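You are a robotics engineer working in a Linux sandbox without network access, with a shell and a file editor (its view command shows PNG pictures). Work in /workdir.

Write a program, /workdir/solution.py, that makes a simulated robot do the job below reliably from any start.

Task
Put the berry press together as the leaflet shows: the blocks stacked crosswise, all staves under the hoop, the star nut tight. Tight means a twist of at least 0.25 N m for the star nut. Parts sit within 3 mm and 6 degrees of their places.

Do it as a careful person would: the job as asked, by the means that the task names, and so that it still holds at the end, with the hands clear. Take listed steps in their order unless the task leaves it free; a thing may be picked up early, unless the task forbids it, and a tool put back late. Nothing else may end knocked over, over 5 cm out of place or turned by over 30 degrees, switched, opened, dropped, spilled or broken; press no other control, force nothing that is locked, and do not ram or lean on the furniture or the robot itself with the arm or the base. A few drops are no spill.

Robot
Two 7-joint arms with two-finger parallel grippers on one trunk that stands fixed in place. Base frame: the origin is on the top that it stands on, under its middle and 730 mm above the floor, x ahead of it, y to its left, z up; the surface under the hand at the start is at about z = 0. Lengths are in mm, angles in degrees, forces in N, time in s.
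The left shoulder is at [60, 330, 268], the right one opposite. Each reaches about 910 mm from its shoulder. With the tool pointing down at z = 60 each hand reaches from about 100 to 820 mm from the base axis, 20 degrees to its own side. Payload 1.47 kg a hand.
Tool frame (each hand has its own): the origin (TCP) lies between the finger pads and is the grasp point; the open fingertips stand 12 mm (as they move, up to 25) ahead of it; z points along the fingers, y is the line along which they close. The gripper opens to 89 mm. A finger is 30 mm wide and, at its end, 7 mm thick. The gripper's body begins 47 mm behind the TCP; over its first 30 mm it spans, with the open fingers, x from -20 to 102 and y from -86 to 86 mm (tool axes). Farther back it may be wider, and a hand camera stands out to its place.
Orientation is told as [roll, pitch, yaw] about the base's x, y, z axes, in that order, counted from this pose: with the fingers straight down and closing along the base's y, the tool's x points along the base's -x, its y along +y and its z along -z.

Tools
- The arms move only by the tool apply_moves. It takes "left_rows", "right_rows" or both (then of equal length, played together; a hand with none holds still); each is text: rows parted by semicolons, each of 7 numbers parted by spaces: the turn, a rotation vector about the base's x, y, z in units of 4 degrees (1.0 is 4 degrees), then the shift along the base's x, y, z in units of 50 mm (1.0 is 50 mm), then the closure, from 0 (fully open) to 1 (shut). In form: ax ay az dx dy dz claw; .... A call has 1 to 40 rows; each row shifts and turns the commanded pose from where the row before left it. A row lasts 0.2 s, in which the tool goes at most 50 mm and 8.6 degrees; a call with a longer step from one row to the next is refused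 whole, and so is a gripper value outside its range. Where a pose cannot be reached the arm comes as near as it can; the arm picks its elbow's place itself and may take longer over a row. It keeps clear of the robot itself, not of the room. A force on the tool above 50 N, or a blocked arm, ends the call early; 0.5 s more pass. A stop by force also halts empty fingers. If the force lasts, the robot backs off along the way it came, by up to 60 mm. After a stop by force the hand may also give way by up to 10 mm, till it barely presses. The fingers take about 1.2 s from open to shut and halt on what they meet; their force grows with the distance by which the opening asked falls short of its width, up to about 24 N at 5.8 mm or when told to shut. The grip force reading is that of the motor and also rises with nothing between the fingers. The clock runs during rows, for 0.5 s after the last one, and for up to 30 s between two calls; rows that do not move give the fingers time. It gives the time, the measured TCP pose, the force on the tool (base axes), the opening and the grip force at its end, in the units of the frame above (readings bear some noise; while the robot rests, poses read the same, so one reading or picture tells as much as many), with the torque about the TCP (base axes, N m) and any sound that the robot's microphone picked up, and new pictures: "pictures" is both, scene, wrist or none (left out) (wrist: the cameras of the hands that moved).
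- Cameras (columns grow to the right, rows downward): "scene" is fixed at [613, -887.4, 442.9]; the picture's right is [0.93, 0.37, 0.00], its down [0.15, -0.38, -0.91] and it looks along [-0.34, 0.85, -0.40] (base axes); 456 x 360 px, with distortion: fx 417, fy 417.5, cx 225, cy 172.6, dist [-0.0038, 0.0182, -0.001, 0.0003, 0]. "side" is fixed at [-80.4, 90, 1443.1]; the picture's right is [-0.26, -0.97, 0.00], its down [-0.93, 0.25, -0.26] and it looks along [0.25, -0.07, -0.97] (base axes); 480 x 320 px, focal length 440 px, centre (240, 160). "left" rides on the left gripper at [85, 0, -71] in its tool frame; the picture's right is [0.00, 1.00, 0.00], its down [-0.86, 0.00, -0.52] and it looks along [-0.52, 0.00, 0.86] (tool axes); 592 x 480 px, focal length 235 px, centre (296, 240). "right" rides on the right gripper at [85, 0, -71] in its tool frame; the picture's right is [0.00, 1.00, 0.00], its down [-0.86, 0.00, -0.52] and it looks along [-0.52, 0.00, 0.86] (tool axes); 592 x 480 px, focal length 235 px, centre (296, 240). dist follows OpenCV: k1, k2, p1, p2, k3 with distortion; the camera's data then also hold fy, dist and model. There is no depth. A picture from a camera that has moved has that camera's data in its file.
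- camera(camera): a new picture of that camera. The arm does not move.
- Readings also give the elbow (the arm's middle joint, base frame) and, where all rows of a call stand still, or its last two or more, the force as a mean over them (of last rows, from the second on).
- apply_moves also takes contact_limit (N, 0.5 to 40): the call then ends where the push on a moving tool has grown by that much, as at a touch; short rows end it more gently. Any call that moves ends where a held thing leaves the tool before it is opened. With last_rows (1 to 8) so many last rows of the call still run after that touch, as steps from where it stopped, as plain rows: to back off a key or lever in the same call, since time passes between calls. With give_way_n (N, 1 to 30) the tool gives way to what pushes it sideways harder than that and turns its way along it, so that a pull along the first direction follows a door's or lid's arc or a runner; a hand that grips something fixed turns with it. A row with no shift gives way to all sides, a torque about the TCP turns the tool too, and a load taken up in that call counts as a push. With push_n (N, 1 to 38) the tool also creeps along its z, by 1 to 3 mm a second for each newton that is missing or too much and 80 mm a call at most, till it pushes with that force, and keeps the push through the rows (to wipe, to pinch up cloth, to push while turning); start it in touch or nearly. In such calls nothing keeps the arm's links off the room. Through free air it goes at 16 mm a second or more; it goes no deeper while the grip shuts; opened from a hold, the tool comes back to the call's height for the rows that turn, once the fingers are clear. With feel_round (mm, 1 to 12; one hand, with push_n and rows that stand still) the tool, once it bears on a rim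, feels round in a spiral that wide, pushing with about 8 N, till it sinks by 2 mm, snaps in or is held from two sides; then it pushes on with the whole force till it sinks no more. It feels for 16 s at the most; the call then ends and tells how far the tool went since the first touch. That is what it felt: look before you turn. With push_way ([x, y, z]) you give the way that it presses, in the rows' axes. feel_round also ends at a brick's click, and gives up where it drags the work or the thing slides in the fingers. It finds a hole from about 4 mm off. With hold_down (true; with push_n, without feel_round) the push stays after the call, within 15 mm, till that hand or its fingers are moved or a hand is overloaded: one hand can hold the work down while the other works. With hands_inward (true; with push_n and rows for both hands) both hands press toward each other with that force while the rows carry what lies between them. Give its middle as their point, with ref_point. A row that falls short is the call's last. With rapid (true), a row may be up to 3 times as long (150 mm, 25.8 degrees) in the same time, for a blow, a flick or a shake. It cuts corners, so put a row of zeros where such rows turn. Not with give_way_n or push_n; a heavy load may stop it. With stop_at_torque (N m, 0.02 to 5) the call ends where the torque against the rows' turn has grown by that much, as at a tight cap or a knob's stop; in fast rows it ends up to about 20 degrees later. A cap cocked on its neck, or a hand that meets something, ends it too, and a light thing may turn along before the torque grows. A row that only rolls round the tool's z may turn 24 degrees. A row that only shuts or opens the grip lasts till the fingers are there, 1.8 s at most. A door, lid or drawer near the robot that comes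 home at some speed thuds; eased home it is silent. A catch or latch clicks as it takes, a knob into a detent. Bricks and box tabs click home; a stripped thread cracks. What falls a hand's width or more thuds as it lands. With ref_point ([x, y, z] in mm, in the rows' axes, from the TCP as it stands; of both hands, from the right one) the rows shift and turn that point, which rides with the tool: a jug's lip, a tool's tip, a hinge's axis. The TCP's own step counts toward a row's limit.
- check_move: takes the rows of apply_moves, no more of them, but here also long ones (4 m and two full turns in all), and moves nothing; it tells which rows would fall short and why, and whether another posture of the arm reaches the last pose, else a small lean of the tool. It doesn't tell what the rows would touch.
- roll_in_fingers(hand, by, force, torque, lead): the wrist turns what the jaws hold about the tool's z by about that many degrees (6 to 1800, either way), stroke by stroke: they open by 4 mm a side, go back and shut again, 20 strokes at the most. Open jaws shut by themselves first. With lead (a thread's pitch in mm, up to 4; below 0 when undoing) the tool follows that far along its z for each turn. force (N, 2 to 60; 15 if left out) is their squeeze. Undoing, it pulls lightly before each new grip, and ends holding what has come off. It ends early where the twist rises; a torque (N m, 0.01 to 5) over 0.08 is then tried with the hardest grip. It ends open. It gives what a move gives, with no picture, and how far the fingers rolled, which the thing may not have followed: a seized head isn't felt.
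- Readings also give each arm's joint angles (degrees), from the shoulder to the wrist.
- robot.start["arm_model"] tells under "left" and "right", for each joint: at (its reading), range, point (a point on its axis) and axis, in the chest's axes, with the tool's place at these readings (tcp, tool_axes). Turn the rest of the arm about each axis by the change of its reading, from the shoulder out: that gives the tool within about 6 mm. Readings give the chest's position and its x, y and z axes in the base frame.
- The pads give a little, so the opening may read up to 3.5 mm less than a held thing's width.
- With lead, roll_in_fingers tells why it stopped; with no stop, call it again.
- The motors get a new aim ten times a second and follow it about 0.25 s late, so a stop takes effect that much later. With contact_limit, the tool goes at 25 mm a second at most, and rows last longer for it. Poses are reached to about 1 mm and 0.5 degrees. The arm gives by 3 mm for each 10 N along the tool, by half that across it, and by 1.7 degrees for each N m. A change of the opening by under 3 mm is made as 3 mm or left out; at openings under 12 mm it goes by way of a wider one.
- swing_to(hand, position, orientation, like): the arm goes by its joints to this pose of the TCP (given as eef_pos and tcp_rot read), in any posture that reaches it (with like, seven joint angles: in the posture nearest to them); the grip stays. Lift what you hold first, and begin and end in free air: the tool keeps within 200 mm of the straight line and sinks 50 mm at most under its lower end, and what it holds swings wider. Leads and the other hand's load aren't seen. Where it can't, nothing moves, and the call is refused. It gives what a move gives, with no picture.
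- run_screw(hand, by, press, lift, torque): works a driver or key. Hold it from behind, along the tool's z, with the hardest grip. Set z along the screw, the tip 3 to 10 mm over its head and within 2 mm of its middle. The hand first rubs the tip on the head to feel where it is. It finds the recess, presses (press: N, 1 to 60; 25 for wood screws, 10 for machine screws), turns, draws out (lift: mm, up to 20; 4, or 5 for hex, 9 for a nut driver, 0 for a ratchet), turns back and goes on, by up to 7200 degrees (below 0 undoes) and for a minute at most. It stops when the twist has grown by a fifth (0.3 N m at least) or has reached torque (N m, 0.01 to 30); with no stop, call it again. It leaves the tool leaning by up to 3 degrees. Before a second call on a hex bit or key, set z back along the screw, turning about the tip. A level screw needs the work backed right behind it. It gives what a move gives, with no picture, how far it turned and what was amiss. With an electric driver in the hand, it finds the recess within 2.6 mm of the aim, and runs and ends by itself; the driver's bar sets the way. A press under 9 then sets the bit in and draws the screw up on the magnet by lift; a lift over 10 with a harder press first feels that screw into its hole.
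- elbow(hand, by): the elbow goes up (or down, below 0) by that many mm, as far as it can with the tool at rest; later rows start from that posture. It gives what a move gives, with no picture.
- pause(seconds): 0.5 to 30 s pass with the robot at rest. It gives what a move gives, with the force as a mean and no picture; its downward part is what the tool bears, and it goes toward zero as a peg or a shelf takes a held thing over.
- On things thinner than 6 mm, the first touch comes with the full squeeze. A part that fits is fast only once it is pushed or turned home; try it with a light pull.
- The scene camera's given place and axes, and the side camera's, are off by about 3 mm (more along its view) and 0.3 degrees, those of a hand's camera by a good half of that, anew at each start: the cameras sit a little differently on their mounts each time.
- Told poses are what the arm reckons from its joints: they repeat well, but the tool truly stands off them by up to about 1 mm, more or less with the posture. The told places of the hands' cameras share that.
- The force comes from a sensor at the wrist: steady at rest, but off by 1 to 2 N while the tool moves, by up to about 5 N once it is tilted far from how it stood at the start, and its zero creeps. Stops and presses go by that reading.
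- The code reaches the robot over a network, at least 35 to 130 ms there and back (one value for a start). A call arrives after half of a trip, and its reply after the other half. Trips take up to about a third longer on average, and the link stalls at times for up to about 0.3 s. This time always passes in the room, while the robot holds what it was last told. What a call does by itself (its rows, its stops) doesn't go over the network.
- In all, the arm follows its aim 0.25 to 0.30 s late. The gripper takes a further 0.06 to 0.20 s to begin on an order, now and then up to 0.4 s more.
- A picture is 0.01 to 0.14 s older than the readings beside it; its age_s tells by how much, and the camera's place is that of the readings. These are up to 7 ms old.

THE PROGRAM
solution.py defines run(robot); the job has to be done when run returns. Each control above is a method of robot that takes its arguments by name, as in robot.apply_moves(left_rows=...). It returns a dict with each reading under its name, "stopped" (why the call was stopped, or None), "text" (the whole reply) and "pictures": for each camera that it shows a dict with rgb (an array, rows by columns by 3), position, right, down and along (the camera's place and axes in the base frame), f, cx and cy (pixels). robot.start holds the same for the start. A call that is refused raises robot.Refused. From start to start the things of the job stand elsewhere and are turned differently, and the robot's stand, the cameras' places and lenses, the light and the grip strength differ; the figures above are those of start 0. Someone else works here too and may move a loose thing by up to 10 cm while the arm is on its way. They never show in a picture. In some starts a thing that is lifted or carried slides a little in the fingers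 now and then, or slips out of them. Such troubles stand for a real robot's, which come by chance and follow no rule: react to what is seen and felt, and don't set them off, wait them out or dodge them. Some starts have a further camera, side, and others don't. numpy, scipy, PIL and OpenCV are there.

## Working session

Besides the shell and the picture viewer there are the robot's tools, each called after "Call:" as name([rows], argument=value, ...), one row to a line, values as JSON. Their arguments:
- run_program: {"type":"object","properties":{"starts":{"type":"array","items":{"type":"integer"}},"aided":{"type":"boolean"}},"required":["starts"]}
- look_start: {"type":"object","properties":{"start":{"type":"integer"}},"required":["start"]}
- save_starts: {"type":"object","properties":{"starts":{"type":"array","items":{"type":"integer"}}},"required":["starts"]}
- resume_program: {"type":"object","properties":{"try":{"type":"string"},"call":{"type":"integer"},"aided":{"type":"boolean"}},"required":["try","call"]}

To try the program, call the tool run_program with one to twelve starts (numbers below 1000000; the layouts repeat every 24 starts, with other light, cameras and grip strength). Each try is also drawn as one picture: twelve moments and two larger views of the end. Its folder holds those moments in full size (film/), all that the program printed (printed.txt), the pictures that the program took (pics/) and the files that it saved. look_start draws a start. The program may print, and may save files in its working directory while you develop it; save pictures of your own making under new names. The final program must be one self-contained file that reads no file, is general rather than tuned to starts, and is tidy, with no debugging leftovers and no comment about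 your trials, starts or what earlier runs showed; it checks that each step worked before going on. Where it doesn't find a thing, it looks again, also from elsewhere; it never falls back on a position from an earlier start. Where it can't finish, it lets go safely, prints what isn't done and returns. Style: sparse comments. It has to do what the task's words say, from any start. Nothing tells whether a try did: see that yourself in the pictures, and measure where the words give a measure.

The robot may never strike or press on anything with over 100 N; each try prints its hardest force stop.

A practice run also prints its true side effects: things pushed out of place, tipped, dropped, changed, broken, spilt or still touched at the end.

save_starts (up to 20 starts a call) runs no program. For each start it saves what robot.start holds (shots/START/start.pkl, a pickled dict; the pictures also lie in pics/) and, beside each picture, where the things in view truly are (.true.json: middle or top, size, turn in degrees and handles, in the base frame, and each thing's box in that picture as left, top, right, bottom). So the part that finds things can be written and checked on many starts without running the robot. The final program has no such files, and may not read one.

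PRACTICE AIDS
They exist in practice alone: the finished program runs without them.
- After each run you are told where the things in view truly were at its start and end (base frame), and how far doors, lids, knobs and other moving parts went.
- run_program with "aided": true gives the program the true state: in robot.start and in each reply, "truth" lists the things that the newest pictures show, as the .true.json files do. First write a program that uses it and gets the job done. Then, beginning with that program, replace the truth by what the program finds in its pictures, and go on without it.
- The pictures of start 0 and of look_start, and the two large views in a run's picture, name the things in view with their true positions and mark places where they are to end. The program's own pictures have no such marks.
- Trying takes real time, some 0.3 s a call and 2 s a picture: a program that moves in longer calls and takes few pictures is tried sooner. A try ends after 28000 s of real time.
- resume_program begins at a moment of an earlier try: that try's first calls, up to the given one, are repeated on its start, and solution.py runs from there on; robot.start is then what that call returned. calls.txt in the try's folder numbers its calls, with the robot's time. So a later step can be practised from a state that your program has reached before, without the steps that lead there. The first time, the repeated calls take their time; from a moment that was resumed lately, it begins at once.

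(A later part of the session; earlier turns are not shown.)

Call:
run_program(starts=[46,47,48,49,50,51,52,53], aided=true)

```text
start 46: the program ran to its end; ended at 4009 s after 3642 calls; force stops 0; side effects: none; picture: runs/045_start46/film.png
truly, at the start (base frame, mm): round strainer middle [392.0, 100.0, 18.0], turned -87.0 degrees; half pressing plate middle [391.0, 260.0, 16.0], turned -90.0 degrees; half pressing plate middle [267.0, 127.0, 16.0], turned -160.0 degrees; press block middle [90.0, 225.0, 13.0], turned -102.0 degrees; press block middle [183.0, -76.0, 21.0], turned 105.0 degrees; press block middle [77.0, -154.0, 13.0], turned 105.0 degrees; press block middle [153.0, -371.0, 11.0], turned -85.0 degrees; red thrust disc middle [390.0, -245.0, 13.0], turned -90.0 degrees; basket stave middle [498.0, -75.0, 58.0], turned -123.0 degrees; basket stave middle [559.0, 52.0, 45.0], turned -174.0 degrees; basket stave middle [576.0, 274.0, 6.0], turned 58.0 degrees; basket stave middle [527.0, 183.0, 50.0], turned 15.0 degrees; basket stave middle [439.0, 228.0, 58.0], turned -105.0 degrees; basket stave middle [488.0, -151.0, 58.0], turned 58.0 degrees; basket stave middle [558.0, -208.0, 23.0], turned -88.0 degrees; basket stave middle [211.0, -473.0, 58.0], turned -171.0 degrees
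truly, at the end (base frame, mm): round strainer middle [340.0, -75.0, 46.0], turned -116.0 degrees; half pressing plate middle [314.0, -74.0, 48.0], turned 91.0 degrees; half pressing plate middle [366.0, -74.0, 48.0], turned -89.0 degrees; press block middle [361.0, -74.0, 95.0], turned 90.0 degrees; press block middle [340.0, -54.0, 69.0], turned 0.0 degrees; press block middle [340.0, -95.0, 69.0], turned 0.0 degrees; press block middle [319.0, -75.0, 95.0], turned -90.0 degrees; red thrust disc middle [340.0, -74.0, 113.0], turned -60.0 degrees; basket stave middle [288.0, -37.0, 86.0], turned -126.0 degrees; basket stave middle [288.0, -112.0, 86.0], turned -54.0 degrees; basket stave middle [276.0, -75.0, 86.0], turned -91.0 degrees; basket stave middle [392.0, -37.0, 86.0], turned -53.0 degrees; basket stave middle [392.0, -113.0, 86.0], turned -126.0 degrees; basket stave middle [360.0, -135.0, 86.0], turned 17.0 degrees; basket stave middle [320.0, -136.0, 86.0], turned -18.0 degrees; basket stave middle [360.0, -15.0, 86.0], turned -18.0 degrees
ABORT 19 seated, best 19

start 47: the program ran to its end; ended at 3708 s after 3242 calls; force stops 0; side effects: none; picture: runs/045_start47/film.png
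truly, at the start (base frame, mm): round strainer middle [310.0, 260.0, 18.0], turned -90.0 degrees; half pressing plate middle [341.0, 410.0, 16.0], turned -90.0 degrees; half pressing plate middle [207.0, 462.0, 16.0], turned 60.0 degrees; press block middle [172.0, 351.0, 21.0], turned -80.0 degrees; press block middle [100.0, 127.0, 17.0], turned -57.0 degrees; press block middle [143.0, -210.0, 21.0], turned 173.0 degrees; press block middle [19.0, -244.0, 13.0], turned 158.0 degrees; red thrust disc middle [340.0, -95.0, 13.0], turned -90.0 degrees; basket stave middle [475.0, 177.0, 50.0], turned 81.0 degrees; basket stave middle [435.0, 120.0, 58.0], turned -168.0 degrees; basket stave middle [286.0, 514.0, 50.0], turned 57.0 degrees; basket stave middle [429.0, 513.0, 50.0], turned 63.0 degrees; basket stave middle [492.0, 434.0, 50.0], turned -160.0 degrees; basket stave middle [508.0, -70.0, 23.0], turned 4.0 degrees; basket stave middle [426.0, 69.0, 58.0], turned 21.0 degrees; basket stave middle [420.0, -193.0, 58.0], turned -90.0 degrees
truly, at the end (base frame, mm): round strainer middle [290.0, 75.0, 46.0], turned -83.0 degrees; half pressing plate middle [315.0, 75.0, 48.0], turned -90.0 degrees; press block middle [268.0, 76.0, 95.0], turned -90.0 degrees; press block middle [290.0, 96.0, 69.0], turned 0.0 degrees; press block middle [290.0, 55.0, 69.0], turned 0.0 degrees; press block middle [310.0, 75.0, 95.0], turned -90.0 degrees; red thrust disc middle [290.0, 75.0, 113.0], turned -75.0 degrees; basket stave middle [342.0, 112.0, 86.0], turned 126.0 degrees; basket stave middle [226.0, 75.0, 86.0], turned 90.0 degrees; basket stave middle [238.0, 37.0, 86.0], turned -54.0 degrees; basket stave middle [354.0, 75.0, 86.0], turned -90.0 degrees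; basket stave middle [310.0, 136.0, 86.0], turned 162.0 degrees; basket stave middle [237.0, 113.0, 86.0], turned 54.0 degrees; basket stave middle [270.0, 15.0, 86.0], turned -18.0 degrees; basket stave middle [310.0, 14.0, 86.0], turned -161.0 degrees; basket stave middle [270.0, 136.0, 86.0], turned 18.0 degrees
ABORT 19 seated, best 19

start 48: the program ran to its end; ended at 3735 s after 3389 calls; force stops 0; side effects: none; picture: runs/045_start48/film.png
truly, at the start (base frame, mm): round strainer middle [360.0, 110.0, 18.0], turned -90.0 degrees; half pressing plate middle [391.0, 260.0, 16.0], turned -90.0 degrees; half pressing plate middle [287.0, 314.0, 16.0], turned -15.0 degrees; press block middle [190.0, 344.0, 21.0], turned 106.0 degrees; press block middle [154.0, 72.0, 18.0], turned -163.0 degrees; press block middle [152.0, -274.0, 18.0], turned -5.0 degrees; press block middle [158.0, -414.0, 18.0], turned 37.0 degrees; red thrust disc middle [377.0, -260.0, 13.0], turned 7.0 degrees; basket stave middle [553.0, 81.0, 10.0], turned -94.0 degrees; basket stave middle [466.0, 19.0, 58.0], turned -119.0 degrees; basket stave middle [537.0, 248.0, 50.0], turned 159.0 degrees; basket stave middle [542.0, 160.0, 50.0], turned 17.0 degrees; basket stave middle [434.0, 364.0, 50.0], turned 122.0 degrees; basket stave middle [504.0, -102.0, 58.0], turned 34.0 degrees; basket stave middle [482.0, -152.0, 58.0], turned -26.0 degrees; basket stave middle [548.0, -265.0, 6.0], turned -26.0 degrees
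truly, at the end (base frame, mm): round strainer middle [340.0, -75.0, 46.0], turned -99.0 degrees; half pressing plate middle [366.0, -75.0, 48.0], turned -89.0 degrees; half pressing plate middle [315.0, -75.0, 48.0], turned 90.0 degrees; press block middle [339.0, -95.0, 69.0], turned 1.0 degrees; press block middle [341.0, -54.0, 69.0], turned -180.0 degrees; press block middle [319.0, -76.0, 95.0], turned 90.0 degrees; press block middle [360.0, -77.0, 95.0], turned -90.0 degrees; red thrust disc middle [341.0, -74.0, 113.0], turned 5.0 degrees; basket stave middle [279.0, -75.0, 86.0], turned -90.0 degrees; basket stave middle [290.0, -111.0, 86.0], turned -54.0 degrees; basket stave middle [360.0, -14.0, 86.0], turned 162.0 degrees; basket stave middle [392.0, -37.0, 86.0], turned -54.0 degrees; basket stave middle [404.0, -74.0, 86.0], turned 90.0 degrees; basket stave middle [288.0, -37.0, 86.0], turned 55.0 degrees; basket stave middle [389.0, -111.0, 86.0], turned 54.0 degrees; basket stave middle [320.0, -14.0, 86.0], turned 18.0 degrees
ABORT 19 seated, best 19

start 49: the program ran to its end; ended at 3789 s after 3224 calls; force stops 0; side effects: none; picture: runs/045_start49/film.png
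truly, at the start (base frame, mm): round strainer middle [337.0, 94.0, 18.0], turned -85.0 degrees; half pressing plate middle [391.0, 260.0, 16.0], turned -90.0 degrees; half pressing plate middle [302.0, 281.0, 16.0], turned 80.0 degrees; press block middle [215.0, 315.0, 21.0], turned -61.0 degrees; press block middle [194.0, 94.0, 21.0], turned 124.0 degrees; press block middle [94.0, -155.0, 13.0], turned -152.0 degrees; press block middle [220.0, -395.0, 21.0], turned -90.0 degrees; red thrust disc middle [390.0, -245.0, 13.0], turned -90.0 degrees; basket stave middle [494.0, -51.0, 58.0], turned 4.0 degrees; basket stave middle [557.0, 112.0, 10.0], turned 114.0 degrees; basket stave middle [569.0, 165.0, 16.0], turned -179.0 degrees; basket stave middle [542.0, 208.0, 50.0], turned 178.0 degrees; basket stave middle [540.0, 348.0, 50.0], turned 7.0 degrees; basket stave middle [470.0, -235.0, 58.0], turned -90.0 degrees; basket stave middle [464.0, -182.0, 58.0], turned 119.0 degrees; basket stave middle [508.0, -369.0, 58.0], turned 46.0 degrees
truly, at the end (base frame, mm): round strainer middle [341.0, -74.0, 46.0], turned -98.0 degrees; half pressing plate middle [366.0, -75.0, 48.0], turned -90.0 degrees; half pressing plate middle [315.0, -73.0, 48.0], turned 90.0 degrees; press block middle [360.0, -75.0, 95.0], turned -90.0 degrees; press block middle [340.0, -54.0, 69.0], turned 0.0 degrees; press block middle [319.0, -75.0, 95.0], turned -90.0 degrees; press block middle [340.0, -94.0, 69.0], turned -180.0 degrees; red thrust disc middle [341.0, -74.0, 113.0], turned -15.0 degrees; basket stave middle [320.0, -14.0, 86.0], turned 17.0 degrees; basket stave middle [276.0, -75.0, 86.0], turned 90.0 degrees; basket stave middle [288.0, -112.0, 86.0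], turned 126.0 degrees; basket stave middle [392.0, -37.0, 86.0], turned 127.0 degrees; basket stave middle [359.0, -13.0, 86.0], turned -18.0 degrees; basket stave middle [392.0, -112.0, 86.0], turned -125.0 degrees; basket stave middle [360.0, -136.0, 86.0], turned -162.0 degrees; basket stave middle [288.0, -37.0, 86.0], turned 53.0 degrees
ABORT 19 seated, best 19

start 50: the program ran to its end; ended at 3610 s after 3118 calls; force stops 0; side effects: none; picture: runs/045_start50/film.png
truly, at the start (base frame, mm): round strainer middle [348.0, 111.0, 18.0], turned 129.0 degrees; half pressing plate middle [375.0, 271.0, 16.0], turned 90.0 degrees; half pressing plate middle [246.0, 297.0, 16.0], turned -95.0 degrees; press block middle [32.0, 205.0, 13.0], turned -101.0 degrees; press block middle [183.0, 102.0, 21.0], turned 51.0 degrees; press block middle [170.0, -236.0, 19.0], turned 64.0 degrees; press block middle [146.0, -416.0, 17.0], turned 153.0 degrees; red thrust disc middle [501.0, -58.0, 13.0], turned -97.0 degrees; basket stave middle [470.0, 85.0, 58.0], turned -90.0 degrees; basket stave middle [573.0, 93.0, 8.0], turned 93.0 degrees; basket stave middle [500.0, 176.0, 58.0], turned 69.0 degrees; basket stave middle [501.0, 283.0, 58.0], turned 134.0 degrees; basket stave middle [417.0, 356.0, 50.0], turned -16.0 degrees; basket stave middle [560.0, -202.0, 13.0], turned -86.0 degrees; basket stave middle [486.0, 2.0, 58.0], turned 158.0 degrees; basket stave middle [569.0, -342.0, 6.0], turned 96.0 degrees
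truly, at the end (base frame, mm): round strainer middle [341.0, -75.0, 46.0], turned -7.0 degrees; half pressing plate middle [315.0, -75.0, 48.0], turned 91.0 degrees; half pressing plate middle [366.0, -75.0, 48.0], turned -89.0 degrees; press block middle [340.0, -54.0, 69.0], turned 0.0 degrees; press block middle [340.0, -95.0, 69.0], turned 0.0 degrees; press block middle [361.0, -75.0, 95.0], turned -90.0 degrees; press block middle [319.0, -75.0, 95.0], turned -90.0 degrees; red thrust disc middle [340.0, -75.0, 113.0], turned -37.0 degrees; basket stave middle [360.0, -14.0, 86.0], turned -17.0 degrees; basket stave middle [392.0, -112.0, 86.0], turned 54.0 degrees; basket stave middle [404.0, -75.0, 86.0], turned -90.0 degrees; basket stave middle [320.0, -136.0, 86.0], turned 162.0 degrees; basket stave middle [290.0, -111.0, 86.0], turned -54.0 degrees; basket stave middle [320.0, -14.0, 86.0], turned 18.0 degrees; basket stave middle [392.0, -37.0, 86.0], turned 127.0 degrees; basket stave middle [288.0, -37.0, 86.0], turned 54.0 degrees
ABORT 19 seated, best 19

start 51: the program ran to its end; ended at 3292 s after 3020 calls; force stops 0; side effects: none; picture: runs/045_start51/film.png
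truly, at the start (base frame, mm): round strainer middle [360.0, 110.0, 18.0], turned -90.0 degrees; half pressing plate middle [391.0, 260.0, 16.0], turned -90.0 degrees; half pressing plate middle [291.0, 264.0, 16.0], turned 80.0 degrees; press block middle [48.0, 242.0, 13.0], turned -34.0 degrees; press block middle [154.0, -33.0, 11.0], turned 84.0 degrees; press block middle [150.0, -187.0, 17.0], turned 136.0 degrees; press block middle [159.0, -406.0, 18.0], turned -175.0 degrees; red thrust disc middle [390.0, -245.0, 13.0], turned -90.0 degrees; basket stave middle [506.0, -66.0, 58.0], turned 36.0 degrees; basket stave middle [552.0, 118.0, 6.0], turned -142.0 degrees; basket stave middle [541.0, 239.0, 50.0], turned 11.0 degrees; basket stave middle [538.0, 353.0, 50.0], turned 125.0 degrees; basket stave middle [542.0, 289.0, 50.0], turned 45.0 degrees; basket stave middle [532.0, -130.0, 50.0], turned -88.0 degrees; basket stave middle [519.0, -206.0, 50.0], turned 88.0 degrees; basket stave middle [433.0, -296.0, 58.0], turned -174.0 degrees
truly, at the end (base frame, mm): round strainer middle [340.0, -75.0, 46.0], turned 127.0 degrees; half pressing plate middle [367.0, -74.0, 48.0], turned -88.0 degrees; half pressing plate middle [315.0, -76.0, 48.0], turned 91.0 degrees; press block middle [339.0, -54.0, 69.0], turned -180.0 degrees; press block middle [319.0, -74.0, 95.0], turned -90.0 degrees; press block middle [340.0, -97.0, 69.0], turned 0.0 degrees; press block middle [360.0, -73.0, 95.0], turned -90.0 degrees; red thrust disc middle [341.0, -75.0, 113.0], turned -135.0 degrees; basket stave middle [288.0, -37.0, 86.0], turned 54.0 degrees; basket stave middle [320.0, -136.0, 86.0], turned -18.0 degrees; basket stave middle [289.0, -113.0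, 86.0], turned -54.0 degrees; basket stave middle [359.0, -16.0, 86.0], turned 162.0 degrees; basket stave middle [276.0, -74.0, 86.0], turned -90.0 degrees; basket stave middle [404.0, -75.0, 86.0], turned -90.0 degrees; basket stave middle [392.0, -113.0, 86.0], turned 54.0 degrees; basket stave middle [359.0, -134.0, 86.0], turned -162.0 degrees
ABORT 19 seated, best 19

start 52: the program ran to its end; ended at 3473 s after 3138 calls; force stops 0; side effects: none; picture: runs/045_start52/film.png
truly, at the start (base frame, mm): round strainer middle [360.0, 110.0, 18.0], turned -90.0 degrees; half pressing plate middle [359.0, 351.0, 15.0], turned -9.0 degrees; half pressing plate middle [239.0, 213.0, 16.0], turned -167.0 degrees; press block middle [223.0, 310.0, 21.0], turned -153.0 degrees; press block middle [153.0, 29.0, 11.0], turned 99.0 degrees; press block middle [156.0, -54.0, 18.0], turned 25.0 degrees; press block middle [137.0, -415.0, 13.0], turned -87.0 degrees; red thrust disc middle [392.0, -262.0, 13.0], turned 156.0 degrees; basket stave middle [509.0, -31.0, 58.0], turned -120.0 degrees; basket stave middle [527.0, 50.0, 50.0], turned 53.0 degrees; basket stave middle [578.0, 292.0, 6.0], turned 81.0 degrees; basket stave middle [576.0, 263.0, 16.0], turned 128.0 degrees; basket stave middle [441.0, 287.0, 58.0], turned 73.0 degrees; basket stave middle [507.0, -233.0, 58.0], turned -32.0 degrees; basket stave middle [499.0, -141.0, 58.0], turned 138.0 degrees; basket stave middle [492.0, -504.0, 50.0], turned 179.0 degrees
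truly, at the end (base frame, mm): round strainer middle [340.0, -75.0, 46.0], turned 128.0 degrees; half pressing plate middle [315.0, -74.0, 48.0], turned 90.0 degrees; half pressing plate middle [367.0, -76.0, 48.0], turned -91.0 degrees; press block middle [341.0, -95.0, 69.0], turned 180.0 degrees; press block middle [361.0, -74.0, 95.0], turned -90.0 degrees; press block middle [340.0, -54.0, 69.0], turned 0.0 degrees; press block middle [319.0, -74.0, 95.0], turned 90.0 degrees; red thrust disc middle [340.0, -75.0, 113.0], turned -158.0 degrees; basket stave middle [360.0, -136.0, 86.0], turned -162.0 degrees; basket stave middle [392.0, -37.0, 86.0], turned -54.0 degrees; basket stave middle [276.0, -75.0, 86.0], turned -90.0 degrees; basket stave middle [288.0, -112.0, 86.0], turned -54.0 degrees; basket stave middle [360.0, -14.0, 86.0], turned -17.0 degrees; basket stave middle [404.0, -75.0, 86.0], turned 90.0 degrees; basket stave middle [392.0, -113.0, 86.0], turned -125.0 degrees; basket stave middle [321.0, -134.0, 86.0], turned 162.0 degrees
ABORT 19 seated, best 19

start 53: the program ran to its end; ended at 3614 s after 3220 calls; force stops 0; side effects: none; picture: runs/045_start53/film.png
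truly, at the start (base frame, mm): round strainer middle [338.0, 114.0, 18.0], turned -61.0 degrees; half pressing plate middle [400.0, 352.0, 15.0], turned -41.0 degrees; half pressing plate middle [306.0, 260.0, 16.0], turned -90.0 degrees; press block middle [207.0, 294.0, 21.0], turned -64.0 degrees; press block middle [100.0, 91.0, 13.0], turned 12.0 degrees; press block middle [166.0, -235.0, 19.0], turned -167.0 degrees; press block middle [220.0, -395.0, 21.0], turned -90.0 degrees; red thrust disc middle [390.0, -245.0, 13.0], turned -90.0 degrees; basket stave middle [536.0, -135.0, 50.0], turned -74.0 degrees; basket stave middle [479.0, -64.0, 58.0], turned -157.0 degrees; basket stave middle [533.0, 149.0, 50.0], turned 82.0 degrees; basket stave middle [430.0, 243.0, 58.0], turned 46.0 degrees; basket stave middle [574.0, 228.0, 16.0], turned -2.0 degrees; basket stave middle [529.0, -196.0, 50.0], turned -135.0 degrees; basket stave middle [470.0, -289.0, 58.0], turned -90.0 degrees; basket stave middle [470.0, -343.0, 58.0], turned -90.0 degrees
truly, at the end (base frame, mm): round strainer middle [341.0, -75.0, 46.0], turned 173.0 degrees; half pressing plate middle [316.0, -75.0, 48.0], turned 90.0 degrees; half pressing plate middle [367.0, -75.0, 48.0], turned -90.0 degrees; press block middle [360.0, -74.0, 95.0], turned -90.0 degrees; press block middle [340.0, -97.0, 69.0], turned 180.0 degrees; press block middle [319.0, -76.0, 95.0], turned 90.0 degrees; press block middle [340.0, -55.0, 69.0], turned 0.0 degrees; red thrust disc middle [340.0, -74.0, 113.0], turned -60.0 degrees; basket stave middle [288.0, -38.0, 86.0], turned -126.0 degrees; basket stave middle [360.0, -136.0, 86.0], turned -162.0 degrees; basket stave middle [392.0, -37.0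, 86.0], turned 126.0 degrees; basket stave middle [360.0, -14.0, 86.0], turned -18.0 degrees; basket stave middle [276.0, -75.0, 86.0], turned 90.0 degrees; basket stave middle [402.0, -75.0, 86.0], turned -90.0 degrees; basket stave middle [391.0, -113.0, 86.0], turned -126.0 degrees; basket stave middle [320.0, -16.0, 86.0], turned 18.0 degrees
ABORT 19 seated, best 19
```

```bash
cd /workdir; for r in runs/045*; do echo == $r; grep -h "INJECT drop\|TROUBLE\|ABORT\|END\|CRASH\|LOOSE\|missing \[(" $r/log.txt | grep -v "injected drop" | cut -c1-170; done
```

```text
== runs/045_start46
 110   175  241 TROUBLE the left hand did not get through
 201   293  358 TROUBLE could not make out or take hold of: half plate
 331   462  515 TROUBLE no clear way for the left arm
 341   473  523 TROUBLE no clear way for the left arm
 396   581  614 TROUBLE the right arm was stopped on its way
 521   742  759 TROUBLE the right arm was stopped on its way
 597   821  834 TROUBLE no clear way for the right arm
 756  1091 1154 TROUBLE the left hand did not get through
 844  1201 1281 TROUBLE the left hand did not get through
 973  1360 1473 INJECT drop stave share 0.05 (320.6 -134.5 213.1)
1186  1669 1850 INJECT drop hoop share 0.19 (340.8 -73.6 178.9)
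1263  1732 1915      hoop (339.7 -76.7 129.7) y-0.2 t0.0 sc0.89L LOOSE  
1295  1789 1993 INJECT drop star nut share 0.50 (339.1 -75.1 184.3)
1495  1968 2191 SURVEY  ['(-0.1 -0.5 -0.1 -0.3 -0.1 0.4)', '(1.0 1.0 0.6 0.6 0.9 0.2)'] missing [('star nut', 1)]
1495  1968 2191 TROUBLE could not make out or take hold of: a part
1690  2159 2417 SURVEY  ['(-0.1 -0.5 -0.1 -0.3 -0.1 0.4)', '(1.0 1.0 0.6 0.6 0.9 0.2)'] missing [('star nut', 1)]
1690  2159 2417 TROUBLE could not make out or take hold of: a part
1886  2355 2597 SURVEY  ['(-0.1 -0.5 -0.1 -0.3 -0.1 0.4)', '(1.0 1.0 0.6 0.6 0.9 0.2)'] missing [('star nut', 1)]
1886  2355 2597 TROUBLE could not make out or take hold of: a part
2081  2528 2778 SURVEY  ['(-0.1 -0.5 -0.1 -0.3 -0.1 0.4)', '(1.0 1.0 0.6 0.6 0.9 0.2)'] missing [('star nut', 1)]
2081  2528 2778 TROUBLE could not make out or take hold of: a part
2276  2704 2947 SURVEY  ['(-0.1 -0.5 -0.1 -0.3 -0.1 0.4)', '(1.0 1.0 0.6 0.6 0.9 0.2)'] missing [('star nut', 1)]
2276  2704 2947 TROUBLE could not make out or take hold of: a part
2471  2883 3121 SURVEY  ['(-0.1 -0.5 -0.1 -0.3 -0.1 0.4)', '(1.0 1.0 0.6 0.6 0.9 0.2)'] missing [('star nut', 1)]
2471  2883 3121 TROUBLE could not make out or take hold of: a part
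2666  3063 3295 SURVEY  ['(-0.1 -0.5 -0.1 -0.3 -0.1 0.4)', '(1.0 1.0 0.6 0.6 0.9 0.2)'] missing [('star nut', 1)]
2666  3063 3295 TROUBLE could not make out or take hold of: a part
2861  3249 3461 SURVEY  ['(-0.1 -0.5 -0.1 -0.3 -0.1 0.4)', '(1.0 1.0 0.6 0.6 0.9 0.2)'] missing [('star nut', 1)]
2861  3249 3461 TROUBLE could not make out or take hold of: a part
3057  3467 3975 SURVEY  ['(-0.1 -0.5 -0.1 -0.3 -0.1 0.4)', '(1.0 1.0 0.6 0.6 0.9 0.2)'] missing [('star nut', 1)]
3057  3467 3975 TROUBLE could not make out or take hold of: a part
3252  3643 4129 SURVEY  ['(-0.1 -0.5 -0.1 -0.3 -0.1 0.4)', '(1.0 1.0 0.6 0.6 0.9 0.2)'] missing [('star nut', 1)]
3252  3643 4129 TROUBLE could not make out or take hold of: a part
3447  3825 4279 SURVEY  ['(-0.1 -0.5 -0.1 -0.3 -0.1 0.4)', '(1.0 1.0 0.6 0.6 0.9 0.2)'] missing [('star nut', 1)]
3447  3825 4279 TROUBLE could not make out or take hold of: a part
3642  4009 4440 SURVEY  ['(-0.1 -0.5 -0.1 -0.3 -0.1 0.4)', '(1.0 1.0 0.6 0.6 0.9 0.2)'] missing [('star nut', 1)]
3642  4009 4440 ABORT 19 seated, best 19
3642  4009 4440 END undone ['star nut'] robot time 3506
== runs/045_start47
 152   250  327 TROUBLE the left hand did not get through
 284   420  489 TROUBLE no clear way for the left arm
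 329   508  576 TROUBLE could not make out or take hold of: block
 520   799  854 INJECT drop stave share 0.45 (341.0 38.3 167.4)
 789  1223 1396 INJECT drop hoop share 0.33 (290.8 73.5 174.5)
 866  1296 1469      hoop (294.7 74.4 136.7) y0.1 t6.7 sc0.85 LOOSE  
 897  1346 1543 INJECT drop star nut share 0.08 (289.9 75.2 201.7)
1096  1532 1749 SURVEY  ['(-1.6 2.2 1.2 -0.0 0.5 0.2)', '(-0.5 0.5 -1.1 0.8 -0.4 1.6)'] missing [('star nut', 1)]
1096  1532 1749 TROUBLE could not make out or take hold of: a part
1291  1732 1954 SURVEY  ['(-1.6 2.2 1.2 -0.0 0.5 0.2)', '(-0.5 0.5 -1.1 0.8 -0.4 1.6)'] missing [('star nut', 1)]
1291  1732 1954 TROUBLE could not make out or take hold of: a part
1486  1932 2164 SURVEY  ['(-1.6 2.2 1.2 -0.0 0.5 0.2)', '(-0.5 0.5 -1.1 0.8 -0.4 1.6)'] missing [('star nut', 1)]
1486  1932 2164 TROUBLE could not make out or take hold of: a part
1681  2133 2422 SURVEY  ['(-1.6 2.2 1.2 -0.0 0.5 0.2)', '(-0.5 0.5 -1.1 0.8 -0.4 1.6)'] missing [('star nut', 1)]
1681  2133 2422 TROUBLE could not make out or take hold of: a part
1876  2330 2604 SURVEY  ['(-1.6 2.2 1.2 -0.0 0.5 0.2)', '(-0.5 0.5 -1.1 0.8 -0.4 1.6)'] missing [('star nut', 1)]
1876  2330 2604 TROUBLE could not make out or take hold of: a part
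2071  2514 2789 SURVEY  ['(-1.6 2.2 1.2 -0.0 0.5 0.2)', '(-0.5 0.5 -1.1 0.8 -0.4 1.6)'] missing [('star nut', 1)]
2071  2514 2789 TROUBLE could not make out or take hold of: a part
2266  2706 2972 SURVEY  ['(-1.6 2.2 1.2 -0.0 0.5 0.2)', '(-0.5 0.5 -1.1 0.8 -0.4 1.6)'] missing [('star nut', 1)]
2266  2706 2972 TROUBLE could not make out or take hold of: a part
2461  2899 3153 SURVEY  ['(-1.6 2.2 1.2 -0.0 0.5 0.2)', '(-0.5 0.5 -1.1 0.8 -0.4 1.6)'] missing [('star nut', 1)]
2461  2899 3153 TROUBLE could not make out or take hold of: a part
2656  3089 3342 SURVEY  ['(-1.6 2.2 1.2 -0.0 0.5 0.2)', '(-0.5 0.5 -1.1 0.8 -0.4 1.6)'] missing [('star nut', 1)]
2656  3089 3342 TROUBLE could not make out or take hold of: a part
2851  3317 3862 SURVEY  ['(-1.6 2.2 1.2 -0.0 0.5 0.2)', '(-0.5 0.5 -1.1 0.8 -0.4 1.6)'] missing [('star nut', 1)]
2851  3317 3862 TROUBLE could not make out or take hold of: a part
3046  3511 4037 SURVEY  ['(-1.6 2.2 1.2 -0.0 0.5 0.2)', '(-0.5 0.5 -1.1 0.8 -0.4 1.6)'] missing [('star nut', 1)]
3046  3511 4037 TROUBLE could not make out or take hold of: a part
3242  3708 4204 SURVEY  ['(-1.6 2.2 1.2 -0.0 0.5 0.2)', '(-0.5 0.5 -1.1 0.8 -0.4 1.6)'] missing [('star nut', 1)]
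3242  3708 4204 ABORT 19 seated, best 19
3242  3708 4204 END undone ['star nut'] robot time 3247
== runs/045_start48
 114   175  234 TROUBLE could not make out or take hold of: strainer
 453   736  776 INJECT drop stave share 0.36 (393.6 -110.4 178.9)
 654   930  970 SURVEY  ['(0.8 0.6 -3.1 0.0 -1.0 -1.4)', '(0.3 1.1 -1.4 0.7 -0.8 -0.8)'] missing [('stave', 1)]
 672   988 1040 TROUBLE the right hand did not get through
 674   990 1046 TROUBLE the right hand did not get through
 826  1271 1437 TROUBLE could not make out or take hold of: a part
 899  1336 1503      stave (388.7 -127.0 94.8) y-127.1 t21.0 sc0.63 LOOSE ERR(-1.3 1.0 -0.2) true y51.0 t21 
 953  1434 1643 INJECT drop hoop share 0.36 (341.0 -74.4 173.6)
1044  1528 1745 INJECT drop star nut share 0.56 (339.7 -75.3 180.8)
1244  1708 1936 SURVEY  ['(0.8 0.6 -3.1 0.0 -1.0 -1.4)', '(0.3 1.1 -1.4 0.7 -0.8 -0.8)'] missing [('star nut', 1)]
1244  1708 1936 TROUBLE could not make out or take hold of: a part
1439  1899 2133 SURVEY  ['(0.8 0.6 -3.1 0.0 -1.0 -1.4)', '(0.3 1.1 -1.4 0.7 -0.8 -0.8)'] missing [('star nut', 1)]
1439  1899 2133 TROUBLE could not make out or take hold of: a part
1634  2089 2326 SURVEY  ['(0.8 0.6 -3.1 0.0 -1.0 -1.4)', '(0.3 1.1 -1.4 0.7 -0.8 -0.8)'] missing [('star nut', 1)]
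1634  2089 2326 TROUBLE could not make out or take hold of: a part
1829  2272 2539 SURVEY  ['(0.8 0.6 -3.1 0.0 -1.0 -1.4)', '(0.3 1.1 -1.4 0.7 -0.8 -0.8)'] missing [('star nut', 1)]
1829  2272 2539 TROUBLE could not make out or take hold of: a part
2024  2455 2715 SURVEY  ['(0.8 0.6 -3.1 0.0 -1.0 -1.4)', '(0.3 1.1 -1.4 0.7 -0.8 -0.8)'] missing [('star nut', 1)]
2024  2455 2715 TROUBLE could not make out or take hold of: a part
2219  2629 2892 SURVEY  ['(0.8 0.6 -3.1 0.0 -1.0 -1.4)', '(0.3 1.1 -1.4 0.7 -0.8 -0.8)'] missing [('star nut', 1)]
2219  2629 2892 TROUBLE could not make out or take hold of: a part
2414  2806 3054 SURVEY  ['(0.8 0.6 -3.1 0.0 -1.0 -1.4)', '(0.3 1.1 -1.4 0.7 -0.8 -0.8)'] missing [('star nut', 1)]
2414  2806 3054 TROUBLE could not make out or take hold of: a part
2609  2987 3227 SURVEY  ['(0.8 0.6 -3.1 0.0 -1.0 -1.4)', '(0.3 1.1 -1.4 0.7 -0.8 -0.8)'] missing [('star nut', 1)]
2609  2987 3227 TROUBLE could not make out or take hold of: a part
2804  3169 3398 SURVEY  ['(0.8 0.6 -3.1 0.0 -1.0 -1.4)', '(0.3 1.1 -1.4 0.7 -0.8 -0.8)'] missing [('star nut', 1)]
2804  3169 3398 TROUBLE could not make out or take hold of: a part
2999  3380 3911 SURVEY  ['(0.8 0.6 -3.1 0.0 -1.0 -1.4)', '(0.3 1.1 -1.4 0.7 -0.8 -0.8)'] missing [('star nut', 1)]
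2999  3380 3911 TROUBLE could not make out or take hold of: a part
3194  3555 4068 SURVEY  ['(0.8 0.6 -3.1 0.0 -1.0 -1.4)', '(0.3 1.1 -1.4 0.7 -0.8 -0.8)'] missing [('star nut', 1)]
3194  3555 4068 TROUBLE could not make out or take hold of: a part
3389  3735 4217 SURVEY  ['(0.8 0.6 -3.1 0.0 -1.0 -1.4)', '(0.3 1.1 -1.4 0.7 -0.8 -0.8)'] missing [('star nut', 1)]
3389  3735 4217 ABORT 19 seated, best 19
3389  3735 4217 END undone ['star nut'] robot time 3222
== runs/045_start49
 221   393  455 TROUBLE no clear way for the left arm
 332   596  649 INJECT drop stave share 0.36 (359.4 -135.3 178.2)
 409   665  710      stave (406.3 -162.7 13.6) y110.2 t90.0 sc0.61L LOOSE ERR(0.3 -0.7 -0.4) true y110.0 t90 
 576   969 1037 TROUBLE the right hand did not get through
 765  1258 1388 INJECT drop hoop share 0.27 (339.4 -74.6 176.4)
 842  1327 1458      hoop (339.8 -78.7 129.4) y0.2 t0.1 sc0.72L LOOSE  
 874  1389 1545 INJECT drop star nut share 0.50 (340.9 -73.8 183.0)
1074  1578 1744 SURVEY  ['(0.2 -0.4 -2.8 -1.0 -0.2 -2.0)', '(1.9 -0.7 3.4 2.6 -0.1 -0.7)'] missing [('star nut', 1)]
1074  1578 1744 TROUBLE could not make out or take hold of: a part
1270  1784 1949 SURVEY  ['(0.2 -0.4 -2.8 -1.0 -0.2 -2.0)', '(1.9 -0.7 3.4 2.6 -0.1 -0.7)'] missing [('star nut', 1)]
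1270  1784 1949 TROUBLE could not make out or take hold of: a part
1465  1988 2152 SURVEY  ['(0.2 -0.4 -2.8 -1.0 -0.2 -2.0)', '(1.9 -0.7 3.4 2.6 -0.1 -0.7)'] missing [('star nut', 1)]
1465  1988 2152 TROUBLE could not make out or take hold of: a part
1660  2186 2363 SURVEY  ['(0.2 -0.4 -2.8 -1.0 -0.2 -2.0)', '(1.9 -0.7 3.4 2.6 -0.1 -0.7)'] missing [('star nut', 1)]
1660  2186 2363 TROUBLE could not make out or take hold of: a part
1856  2387 2575 SURVEY  ['(0.2 -0.4 -2.8 -1.0 -0.2 -2.0)', '(1.9 -0.7 3.4 2.6 -0.1 -0.7)'] missing [('star nut', 1)]
1856  2387 2575 TROUBLE could not make out or take hold of: a part
2051  2578 2754 SURVEY  ['(0.2 -0.4 -2.8 -1.0 -0.2 -2.0)', '(1.9 -0.7 3.4 2.6 -0.1 -0.7)'] missing [('star nut', 1)]
2051  2578 2754 TROUBLE could not make out or take hold of: a part
2246  2768 2933 SURVEY  ['(0.2 -0.4 -2.8 -1.0 -0.2 -2.0)', '(1.9 -0.7 3.4 2.6 -0.1 -0.7)'] missing [('star nut', 1)]
2246  2768 2933 TROUBLE could not make out or take hold of: a part
2442  2972 3118 SURVEY  ['(0.2 -0.4 -2.8 -1.0 -0.2 -2.0)', '(1.9 -0.7 3.4 2.6 -0.1 -0.7)'] missing [('star nut', 1)]
2442  2972 3118 TROUBLE could not make out or take hold of: a part
2638  3172 3297 SURVEY  ['(0.2 -0.4 -2.8 -1.0 -0.2 -2.0)', '(1.9 -0.7 3.4 2.6 -0.1 -0.7)'] missing [('star nut', 1)]
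2638  3172 3297 TROUBLE could not make out or take hold of: a part
2833  3364 3807 SURVEY  ['(0.2 -0.4 -2.8 -1.0 -0.2 -2.0)', '(1.9 -0.7 3.4 2.6 -0.1 -0.7)'] missing [('star nut', 1)]
2833  3364 3807 TROUBLE could not make out or take hold of: a part
3028  3590 3997 SURVEY  ['(0.2 -0.4 -2.8 -1.0 -0.2 -2.0)', '(1.9 -0.7 3.4 2.6 -0.1 -0.7)'] missing [('star nut', 1)]
3028  3590 3997 TROUBLE could not make out or take hold of: a part
3224  3788 4158 SURVEY  ['(0.2 -0.4 -2.8 -1.0 -0.2 -2.0)', '(1.9 -0.7 3.4 2.6 -0.1 -0.7)'] missing [('star nut', 1)]
3224  3788 4158 ABORT 19 seated, best 19
3224  3788 4158 END undone ['star nut'] robot time 3191
== runs/045_start50
 487   870  959 TROUBLE no clear way for the left arm
 553   989 1085 INJECT drop stave share 0.50 (391.7 -113.5 162.3)
 684  1159 1291 INJECT drop hoop share 0.38 (339.9 -76.3 172.8)
 773  1252 1398 INJECT drop star nut share 0.78 (340.9 -75.3 172.0)
 973  1442 1600 SURVEY  ['(1.9 1.0 -2.8 -0.5 -0.1 0.1)', '(-0.3 0.2 -3.4 -0.3 -1.4 -3.1)'] missing [('star nut', 1)]
 973  1442 1600 TROUBLE could not make out or take hold of: a part
1168  1632 1806 SURVEY  ['(1.9 1.0 -2.8 -0.5 -0.1 0.1)', '(-0.3 0.2 -3.4 -0.3 -1.4 -3.1)'] missing [('star nut', 1)]
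1168  1632 1806 TROUBLE could not make out or take hold of: a part
1363  1828 2005 SURVEY  ['(1.9 1.0 -2.8 -0.5 -0.1 0.1)', '(-0.3 0.2 -3.4 -0.3 -1.4 -3.1)'] missing [('star nut', 1)]
1363  1828 2005 TROUBLE could not make out or take hold of: a part
1558  2026 2229 SURVEY  ['(1.9 1.0 -2.8 -0.5 -0.1 0.1)', '(-0.3 0.2 -3.4 -0.3 -1.4 -3.1)'] missing [('star nut', 1)]
1558  2026 2229 TROUBLE could not make out or take hold of: a part
1753  2235 2470 SURVEY  ['(1.9 1.0 -2.8 -0.5 -0.1 0.1)', '(-0.3 0.2 -3.4 -0.3 -1.4 -3.1)'] missing [('star nut', 1)]
1753  2235 2470 TROUBLE could not make out or take hold of: a part
1948  2428 2651 SURVEY  ['(1.9 1.0 -2.8 -0.5 -0.1 0.1)', '(-0.3 0.2 -3.4 -0.3 -1.4 -3.1)'] missing [('star nut', 1)]
1948  2428 2651 TROUBLE could not make out or take hold of: a part
2143  2617 2841 SURVEY  ['(1.9 1.0 -2.8 -0.5 -0.1 0.1)', '(-0.3 0.2 -3.4 -0.3 -1.4 -3.1)'] missing [('star nut', 1)]
2143  2617 2841 TROUBLE could not make out or take hold of: a part
2338  2814 3025 SURVEY  ['(1.9 1.0 -2.8 -0.5 -0.1 0.1)', '(-0.3 0.2 -3.4 -0.3 -1.4 -3.1)'] missing [('star nut', 1)]
2338  2814 3025 TROUBLE could not make out or take hold of: a part
2533  3002 3213 SURVEY  ['(1.9 1.0 -2.8 -0.5 -0.1 0.1)', '(-0.3 0.2 -3.4 -0.3 -1.4 -3.1)'] missing [('star nut', 1)]
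2533  3002 3213 TROUBLE could not make out or take hold of: a part
2728  3191 3401 SURVEY  ['(1.9 1.0 -2.8 -0.5 -0.1 0.1)', '(-0.3 0.2 -3.4 -0.3 -1.4 -3.1)'] missing [('star nut', 1)]
2728  3191 3401 TROUBLE could not make out or take hold of: a part
2923  3414 3931 SURVEY  ['(1.9 1.0 -2.8 -0.5 -0.1 0.1)', '(-0.3 0.2 -3.4 -0.3 -1.4 -3.1)'] missing [('star nut', 1)]
2923  3414 3931 TROUBLE could not make out or take hold of: a part
3118  3610 4106 SURVEY  ['(1.9 1.0 -2.8 -0.5 -0.1 0.1)', '(-0.3 0.2 -3.4 -0.3 -1.4 -3.1)'] missing [('star nut', 1)]
3118  3610 4106 ABORT 19 seated, best 19
3118  3610 4106 END undone ['star nut'] robot time 3076
== runs/045_start51
 175   290  372 TROUBLE no clear way for the left arm
 211   366  442 TROUBLE the block has met something too early
 363   585  649 TROUBLE the block is out of reach this way
 372   597  658 TROUBLE no clear way for the right arm
 566   938  998 INJECT drop stave share 0.18 (403.7 -74.7 198.3)
 759  1220 1346 INJECT drop hoop share 0.18 (340.8 -75.8 179.1)
 870  1340 1486 INJECT drop star nut share 0.18 (340.4 -73.5 198.2)
1070  1513 1679 SURVEY  ['(2.7 -0.9 0.4 -1.9 -1.9 4.4)', '(-1.2 1.2 -0.8 -0.2 -1.6 -0.1)'] missing [('star nut', 1)]
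1070  1513 1679 TROUBLE could not make out or take hold of: a part
1265  1703 1875 SURVEY  ['(2.7 -0.9 0.4 -1.9 -1.9 4.4)', '(-1.2 1.2 -0.8 -0.2 -1.6 -0.1)'] missing [('star nut', 1)]
1265  1703 1875 TROUBLE could not make out or take hold of: a part
1460  1884 2065 SURVEY  ['(2.7 -0.9 0.4 -1.9 -1.9 4.4)', '(-1.2 1.2 -0.8 -0.2 -1.6 -0.1)'] missing [('star nut', 1)]
1460  1884 2065 TROUBLE could not make out or take hold of: a part
1655  2068 2254 SURVEY  ['(2.7 -0.9 0.4 -1.9 -1.9 4.4)', '(-1.2 1.2 -0.8 -0.2 -1.6 -0.1)'] missing [('star nut', 1)]
1655  2068 2254 TROUBLE could not make out or take hold of: a part
1850  2255 2473 SURVEY  ['(2.7 -0.9 0.4 -1.9 -1.9 4.4)', '(-1.2 1.2 -0.8 -0.2 -1.6 -0.1)'] missing [('star nut', 1)]
1850  2255 2473 TROUBLE could not make out or take hold of: a part
2045  2429 2640 SURVEY  ['(2.7 -0.9 0.4 -1.9 -1.9 4.4)', '(-1.2 1.2 -0.8 -0.2 -1.6 -0.1)'] missing [('star nut', 1)]
2045  2429 2640 TROUBLE could not make out or take hold of: a part
2240  2598 2813 SURVEY  ['(2.7 -0.9 0.4 -1.9 -1.9 4.4)', '(-1.2 1.2 -0.8 -0.2 -1.6 -0.1)'] missing [('star nut', 1)]
2240  2598 2813 TROUBLE could not make out or take hold of: a part
2435  2773 2983 SURVEY  ['(2.7 -0.9 0.4 -1.9 -1.9 4.4)', '(-1.2 1.2 -0.8 -0.2 -1.6 -0.1)'] missing [('star nut', 1)]
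2435  2773 2983 TROUBLE could not make out or take hold of: a part
2630  2946 3154 SURVEY  ['(2.7 -0.9 0.4 -1.9 -1.9 4.4)', '(-1.2 1.2 -0.8 -0.2 -1.6 -0.1)'] missing [('star nut', 1)]
2630  2946 3154 TROUBLE could not make out or take hold of: a part
2825  3117 3320 SURVEY  ['(2.7 -0.9 0.4 -1.9 -1.9 4.4)', '(-1.2 1.2 -0.8 -0.2 -1.6 -0.1)'] missing [('star nut', 1)]
2825  3117 3320 TROUBLE could not make out or take hold of: a part
3020  3292 3823 SURVEY  ['(2.7 -0.9 0.4 -1.9 -1.9 4.4)', '(-1.2 1.2 -0.8 -0.2 -1.6 -0.1)'] missing [('star nut', 1)]
3020  3292 3823 ABORT 19 seated, best 19
3020  3292 3823 END undone ['star nut'] robot time 2897
== runs/045_start52
 172   299  371 TROUBLE could not make out or take hold of: block
 617  1062 1308 INJECT drop stave share 0.34 (274.8 -76.1 179.2)
 705  1152 1415 INJECT drop hoop share 0.36 (340.3 -75.0 174.4)
 794  1238 1509 INJECT drop star nut share 0.01 (340.7 -75.1 205.4)
 993  1417 1695 SURVEY  ['(0.5 0.7 -2.3 -0.9 0.9 2.1)', '(-0.8 0.1 -1.1 0.8 -1.0 0.1)'] missing [('star nut', 1)]
 993  1417 1695 TROUBLE could not make out or take hold of: a part
1188  1606 1887 SURVEY  ['(0.5 0.7 -2.3 -0.9 0.9 2.1)', '(-0.8 0.1 -1.1 0.8 -1.0 0.1)'] missing [('star nut', 1)]
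1188  1606 1887 TROUBLE could not make out or take hold of: a part
1383  1797 2085 SURVEY  ['(0.5 0.7 -2.3 -0.9 0.9 2.1)', '(-0.8 0.1 -1.1 0.8 -1.0 0.1)'] missing [('star nut', 1)]
1383  1797 2085 TROUBLE could not make out or take hold of: a part
1578  1988 2276 SURVEY  ['(0.5 0.7 -2.3 -0.9 0.9 2.1)', '(-0.8 0.1 -1.1 0.8 -1.0 0.1)'] missing [('star nut', 1)]
1578  1988 2276 TROUBLE could not make out or take hold of: a part
1773  2181 2485 SURVEY  ['(0.5 0.7 -2.3 -0.9 0.9 2.1)', '(-0.8 0.1 -1.1 0.8 -1.0 0.1)'] missing [('star nut', 1)]
1773  2181 2485 TROUBLE could not make out or take hold of: a part
1968  2362 2658 SURVEY  ['(0.5 0.7 -2.3 -0.9 0.9 2.1)', '(-0.8 0.1 -1.1 0.8 -1.0 0.1)'] missing [('star nut', 1)]
1968  2362 2658 TROUBLE could not make out or take hold of: a part
2163  2541 2833 SURVEY  ['(0.5 0.7 -2.3 -0.9 0.9 2.1)', '(-0.8 0.1 -1.1 0.8 -1.0 0.1)'] missing [('star nut', 1)]
2163  2541 2833 TROUBLE could not make out or take hold of: a part
2358  2719 2999 SURVEY  ['(0.5 0.7 -2.3 -0.9 0.9 2.1)', '(-0.8 0.1 -1.1 0.8 -1.0 0.1)'] missing [('star nut', 1)]
2358  2719 2999 TROUBLE could not make out or take hold of: a part
2553  2898 3161 SURVEY  ['(0.5 0.7 -2.3 -0.9 0.9 2.1)', '(-0.8 0.1 -1.1 0.8 -1.0 0.1)'] missing [('star nut', 1)]
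2553  2898 3161 TROUBLE could not make out or take hold of: a part
2748  3079 3332 SURVEY  ['(0.5 0.7 -2.3 -0.9 0.9 2.1)', '(-0.8 0.1 -1.1 0.8 -1.0 0.1)'] missing [('star nut', 1)]
2748  3079 3332 TROUBLE could not make out or take hold of: a part
2943  3292 3846 SURVEY  ['(0.5 0.7 -2.3 -0.9 0.9 2.1)', '(-0.8 0.1 -1.1 0.8 -1.0 0.1)'] missing [('star nut', 1)]
2943  3292 3846 TROUBLE could not make out or take hold of: a part
3138  3472 4011 SURVEY  ['(0.5 0.7 -2.3 -0.9 0.9 2.1)', '(-0.8 0.1 -1.1 0.8 -1.0 0.1)'] missing [('star nut', 1)]
3138  3472 4011 ABORT 19 seated, best 19
3138  3472 4011 END undone ['star nut'] robot time 2935
== runs/045_start53
 114   183  242 TROUBLE the left hand did not get through
 247   372  429 TROUBLE no clear way for the right arm
 545   904  965 TROUBLE could not make out or take hold of: stave
 617   985 1036 INJECT drop stave share 0.43 (288.1 -114.1 170.4)
 710  1067 1116      stave (283.2 -105.2 93.4) y126.9 t12.0 sc0.68 LOOSE ERR(-0.8 -1.2 -0.6) true y-54.0 t168 
 784  1204 1289 INJECT drop hoop share 0.23 (340.8 -76.0 178.2)
 874  1300 1397 INJECT drop star nut share 0.75 (338.8 -75.9 173.8)
1073  1483 1591 SURVEY  ['(0.7 -0.9 -1.3 0.5 0.6 0.2)', '(1.6 -0.4 -3.4 -0.8 -0.8 -1.8)'] missing [('star nut', 1)]
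1073  1483 1591 TROUBLE could not make out or take hold of: a part
1268  1675 1794 SURVEY  ['(0.7 -0.9 -1.3 0.5 0.6 0.2)', '(1.6 -0.4 -3.4 -0.8 -0.8 -1.8)'] missing [('star nut', 1)]
1268  1675 1794 TROUBLE could not make out or take hold of: a part
1463  1873 1993 SURVEY  ['(0.7 -0.9 -1.3 0.5 0.6 0.2)', '(1.6 -0.4 -3.4 -0.8 -0.8 -1.8)'] missing [('star nut', 1)]
1463  1873 1993 TROUBLE could not make out or take hold of: a part
1658  2068 2212 SURVEY  ['(0.7 -0.9 -1.3 0.5 0.6 0.2)', '(1.6 -0.4 -3.4 -0.8 -0.8 -1.8)'] missing [('star nut', 1)]
1658  2068 2212 TROUBLE could not make out or take hold of: a part
1853  2268 2444 SURVEY  ['(0.7 -0.9 -1.3 0.5 0.6 0.2)', '(1.6 -0.4 -3.4 -0.8 -0.8 -1.8)'] missing [('star nut', 1)]
1853  2268 2444 TROUBLE could not make out or take hold of: a part
2048  2457 2616 SURVEY  ['(0.7 -0.9 -1.3 0.5 0.6 0.2)', '(1.6 -0.4 -3.4 -0.8 -0.8 -1.8)'] missing [('star nut', 1)]
2048  2457 2616 TROUBLE could not make out or take hold of: a part
2243  2647 2803 SURVEY  ['(0.7 -0.9 -1.3 0.5 0.6 0.2)', '(1.6 -0.4 -3.4 -0.8 -0.8 -1.8)'] missing [('star nut', 1)]
2243  2647 2803 TROUBLE could not make out or take hold of: a part
2438  2839 2976 SURVEY  ['(0.7 -0.9 -1.3 0.5 0.6 0.2)', '(1.6 -0.4 -3.4 -0.8 -0.8 -1.8)'] missing [('star nut', 1)]
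2438  2839 2976 TROUBLE could not make out or take hold of: a part
2633  3030 3149 SURVEY  ['(0.7 -0.9 -1.3 0.5 0.6 0.2)', '(1.6 -0.4 -3.4 -0.8 -0.8 -1.8)'] missing [('star nut', 1)]
2633  3030 3149 TROUBLE could not make out or take hold of: a part
2828  3211 3331 SURVEY  ['(0.7 -0.9 -1.3 0.5 0.6 0.2)', '(1.6 -0.4 -3.4 -0.8 -0.8 -1.8)'] missing [('star nut', 1)]
2828  3211 3331 TROUBLE could not make out or take hold of: a part
3025  3431 3857 SURVEY  ['(0.7 -0.9 -1.3 0.5 0.6 0.2)', '(1.6 -0.4 -3.4 -0.8 -0.8 -1.8)'] missing [('star nut', 1)]
3025  3431 3857 TROUBLE could not make out or take hold of: a part
3220  3614 4024 SURVEY  ['(0.7 -0.9 -1.3 0.5 0.6 0.2)', '(1.6 -0.4 -3.4 -0.8 -0.8 -1.8)'] missing [('star nut', 1)]
3220  3614 4024 ABORT 19 seated, best 19
3220  3614 4024 END undone ['star nut'] robot time 3010
```

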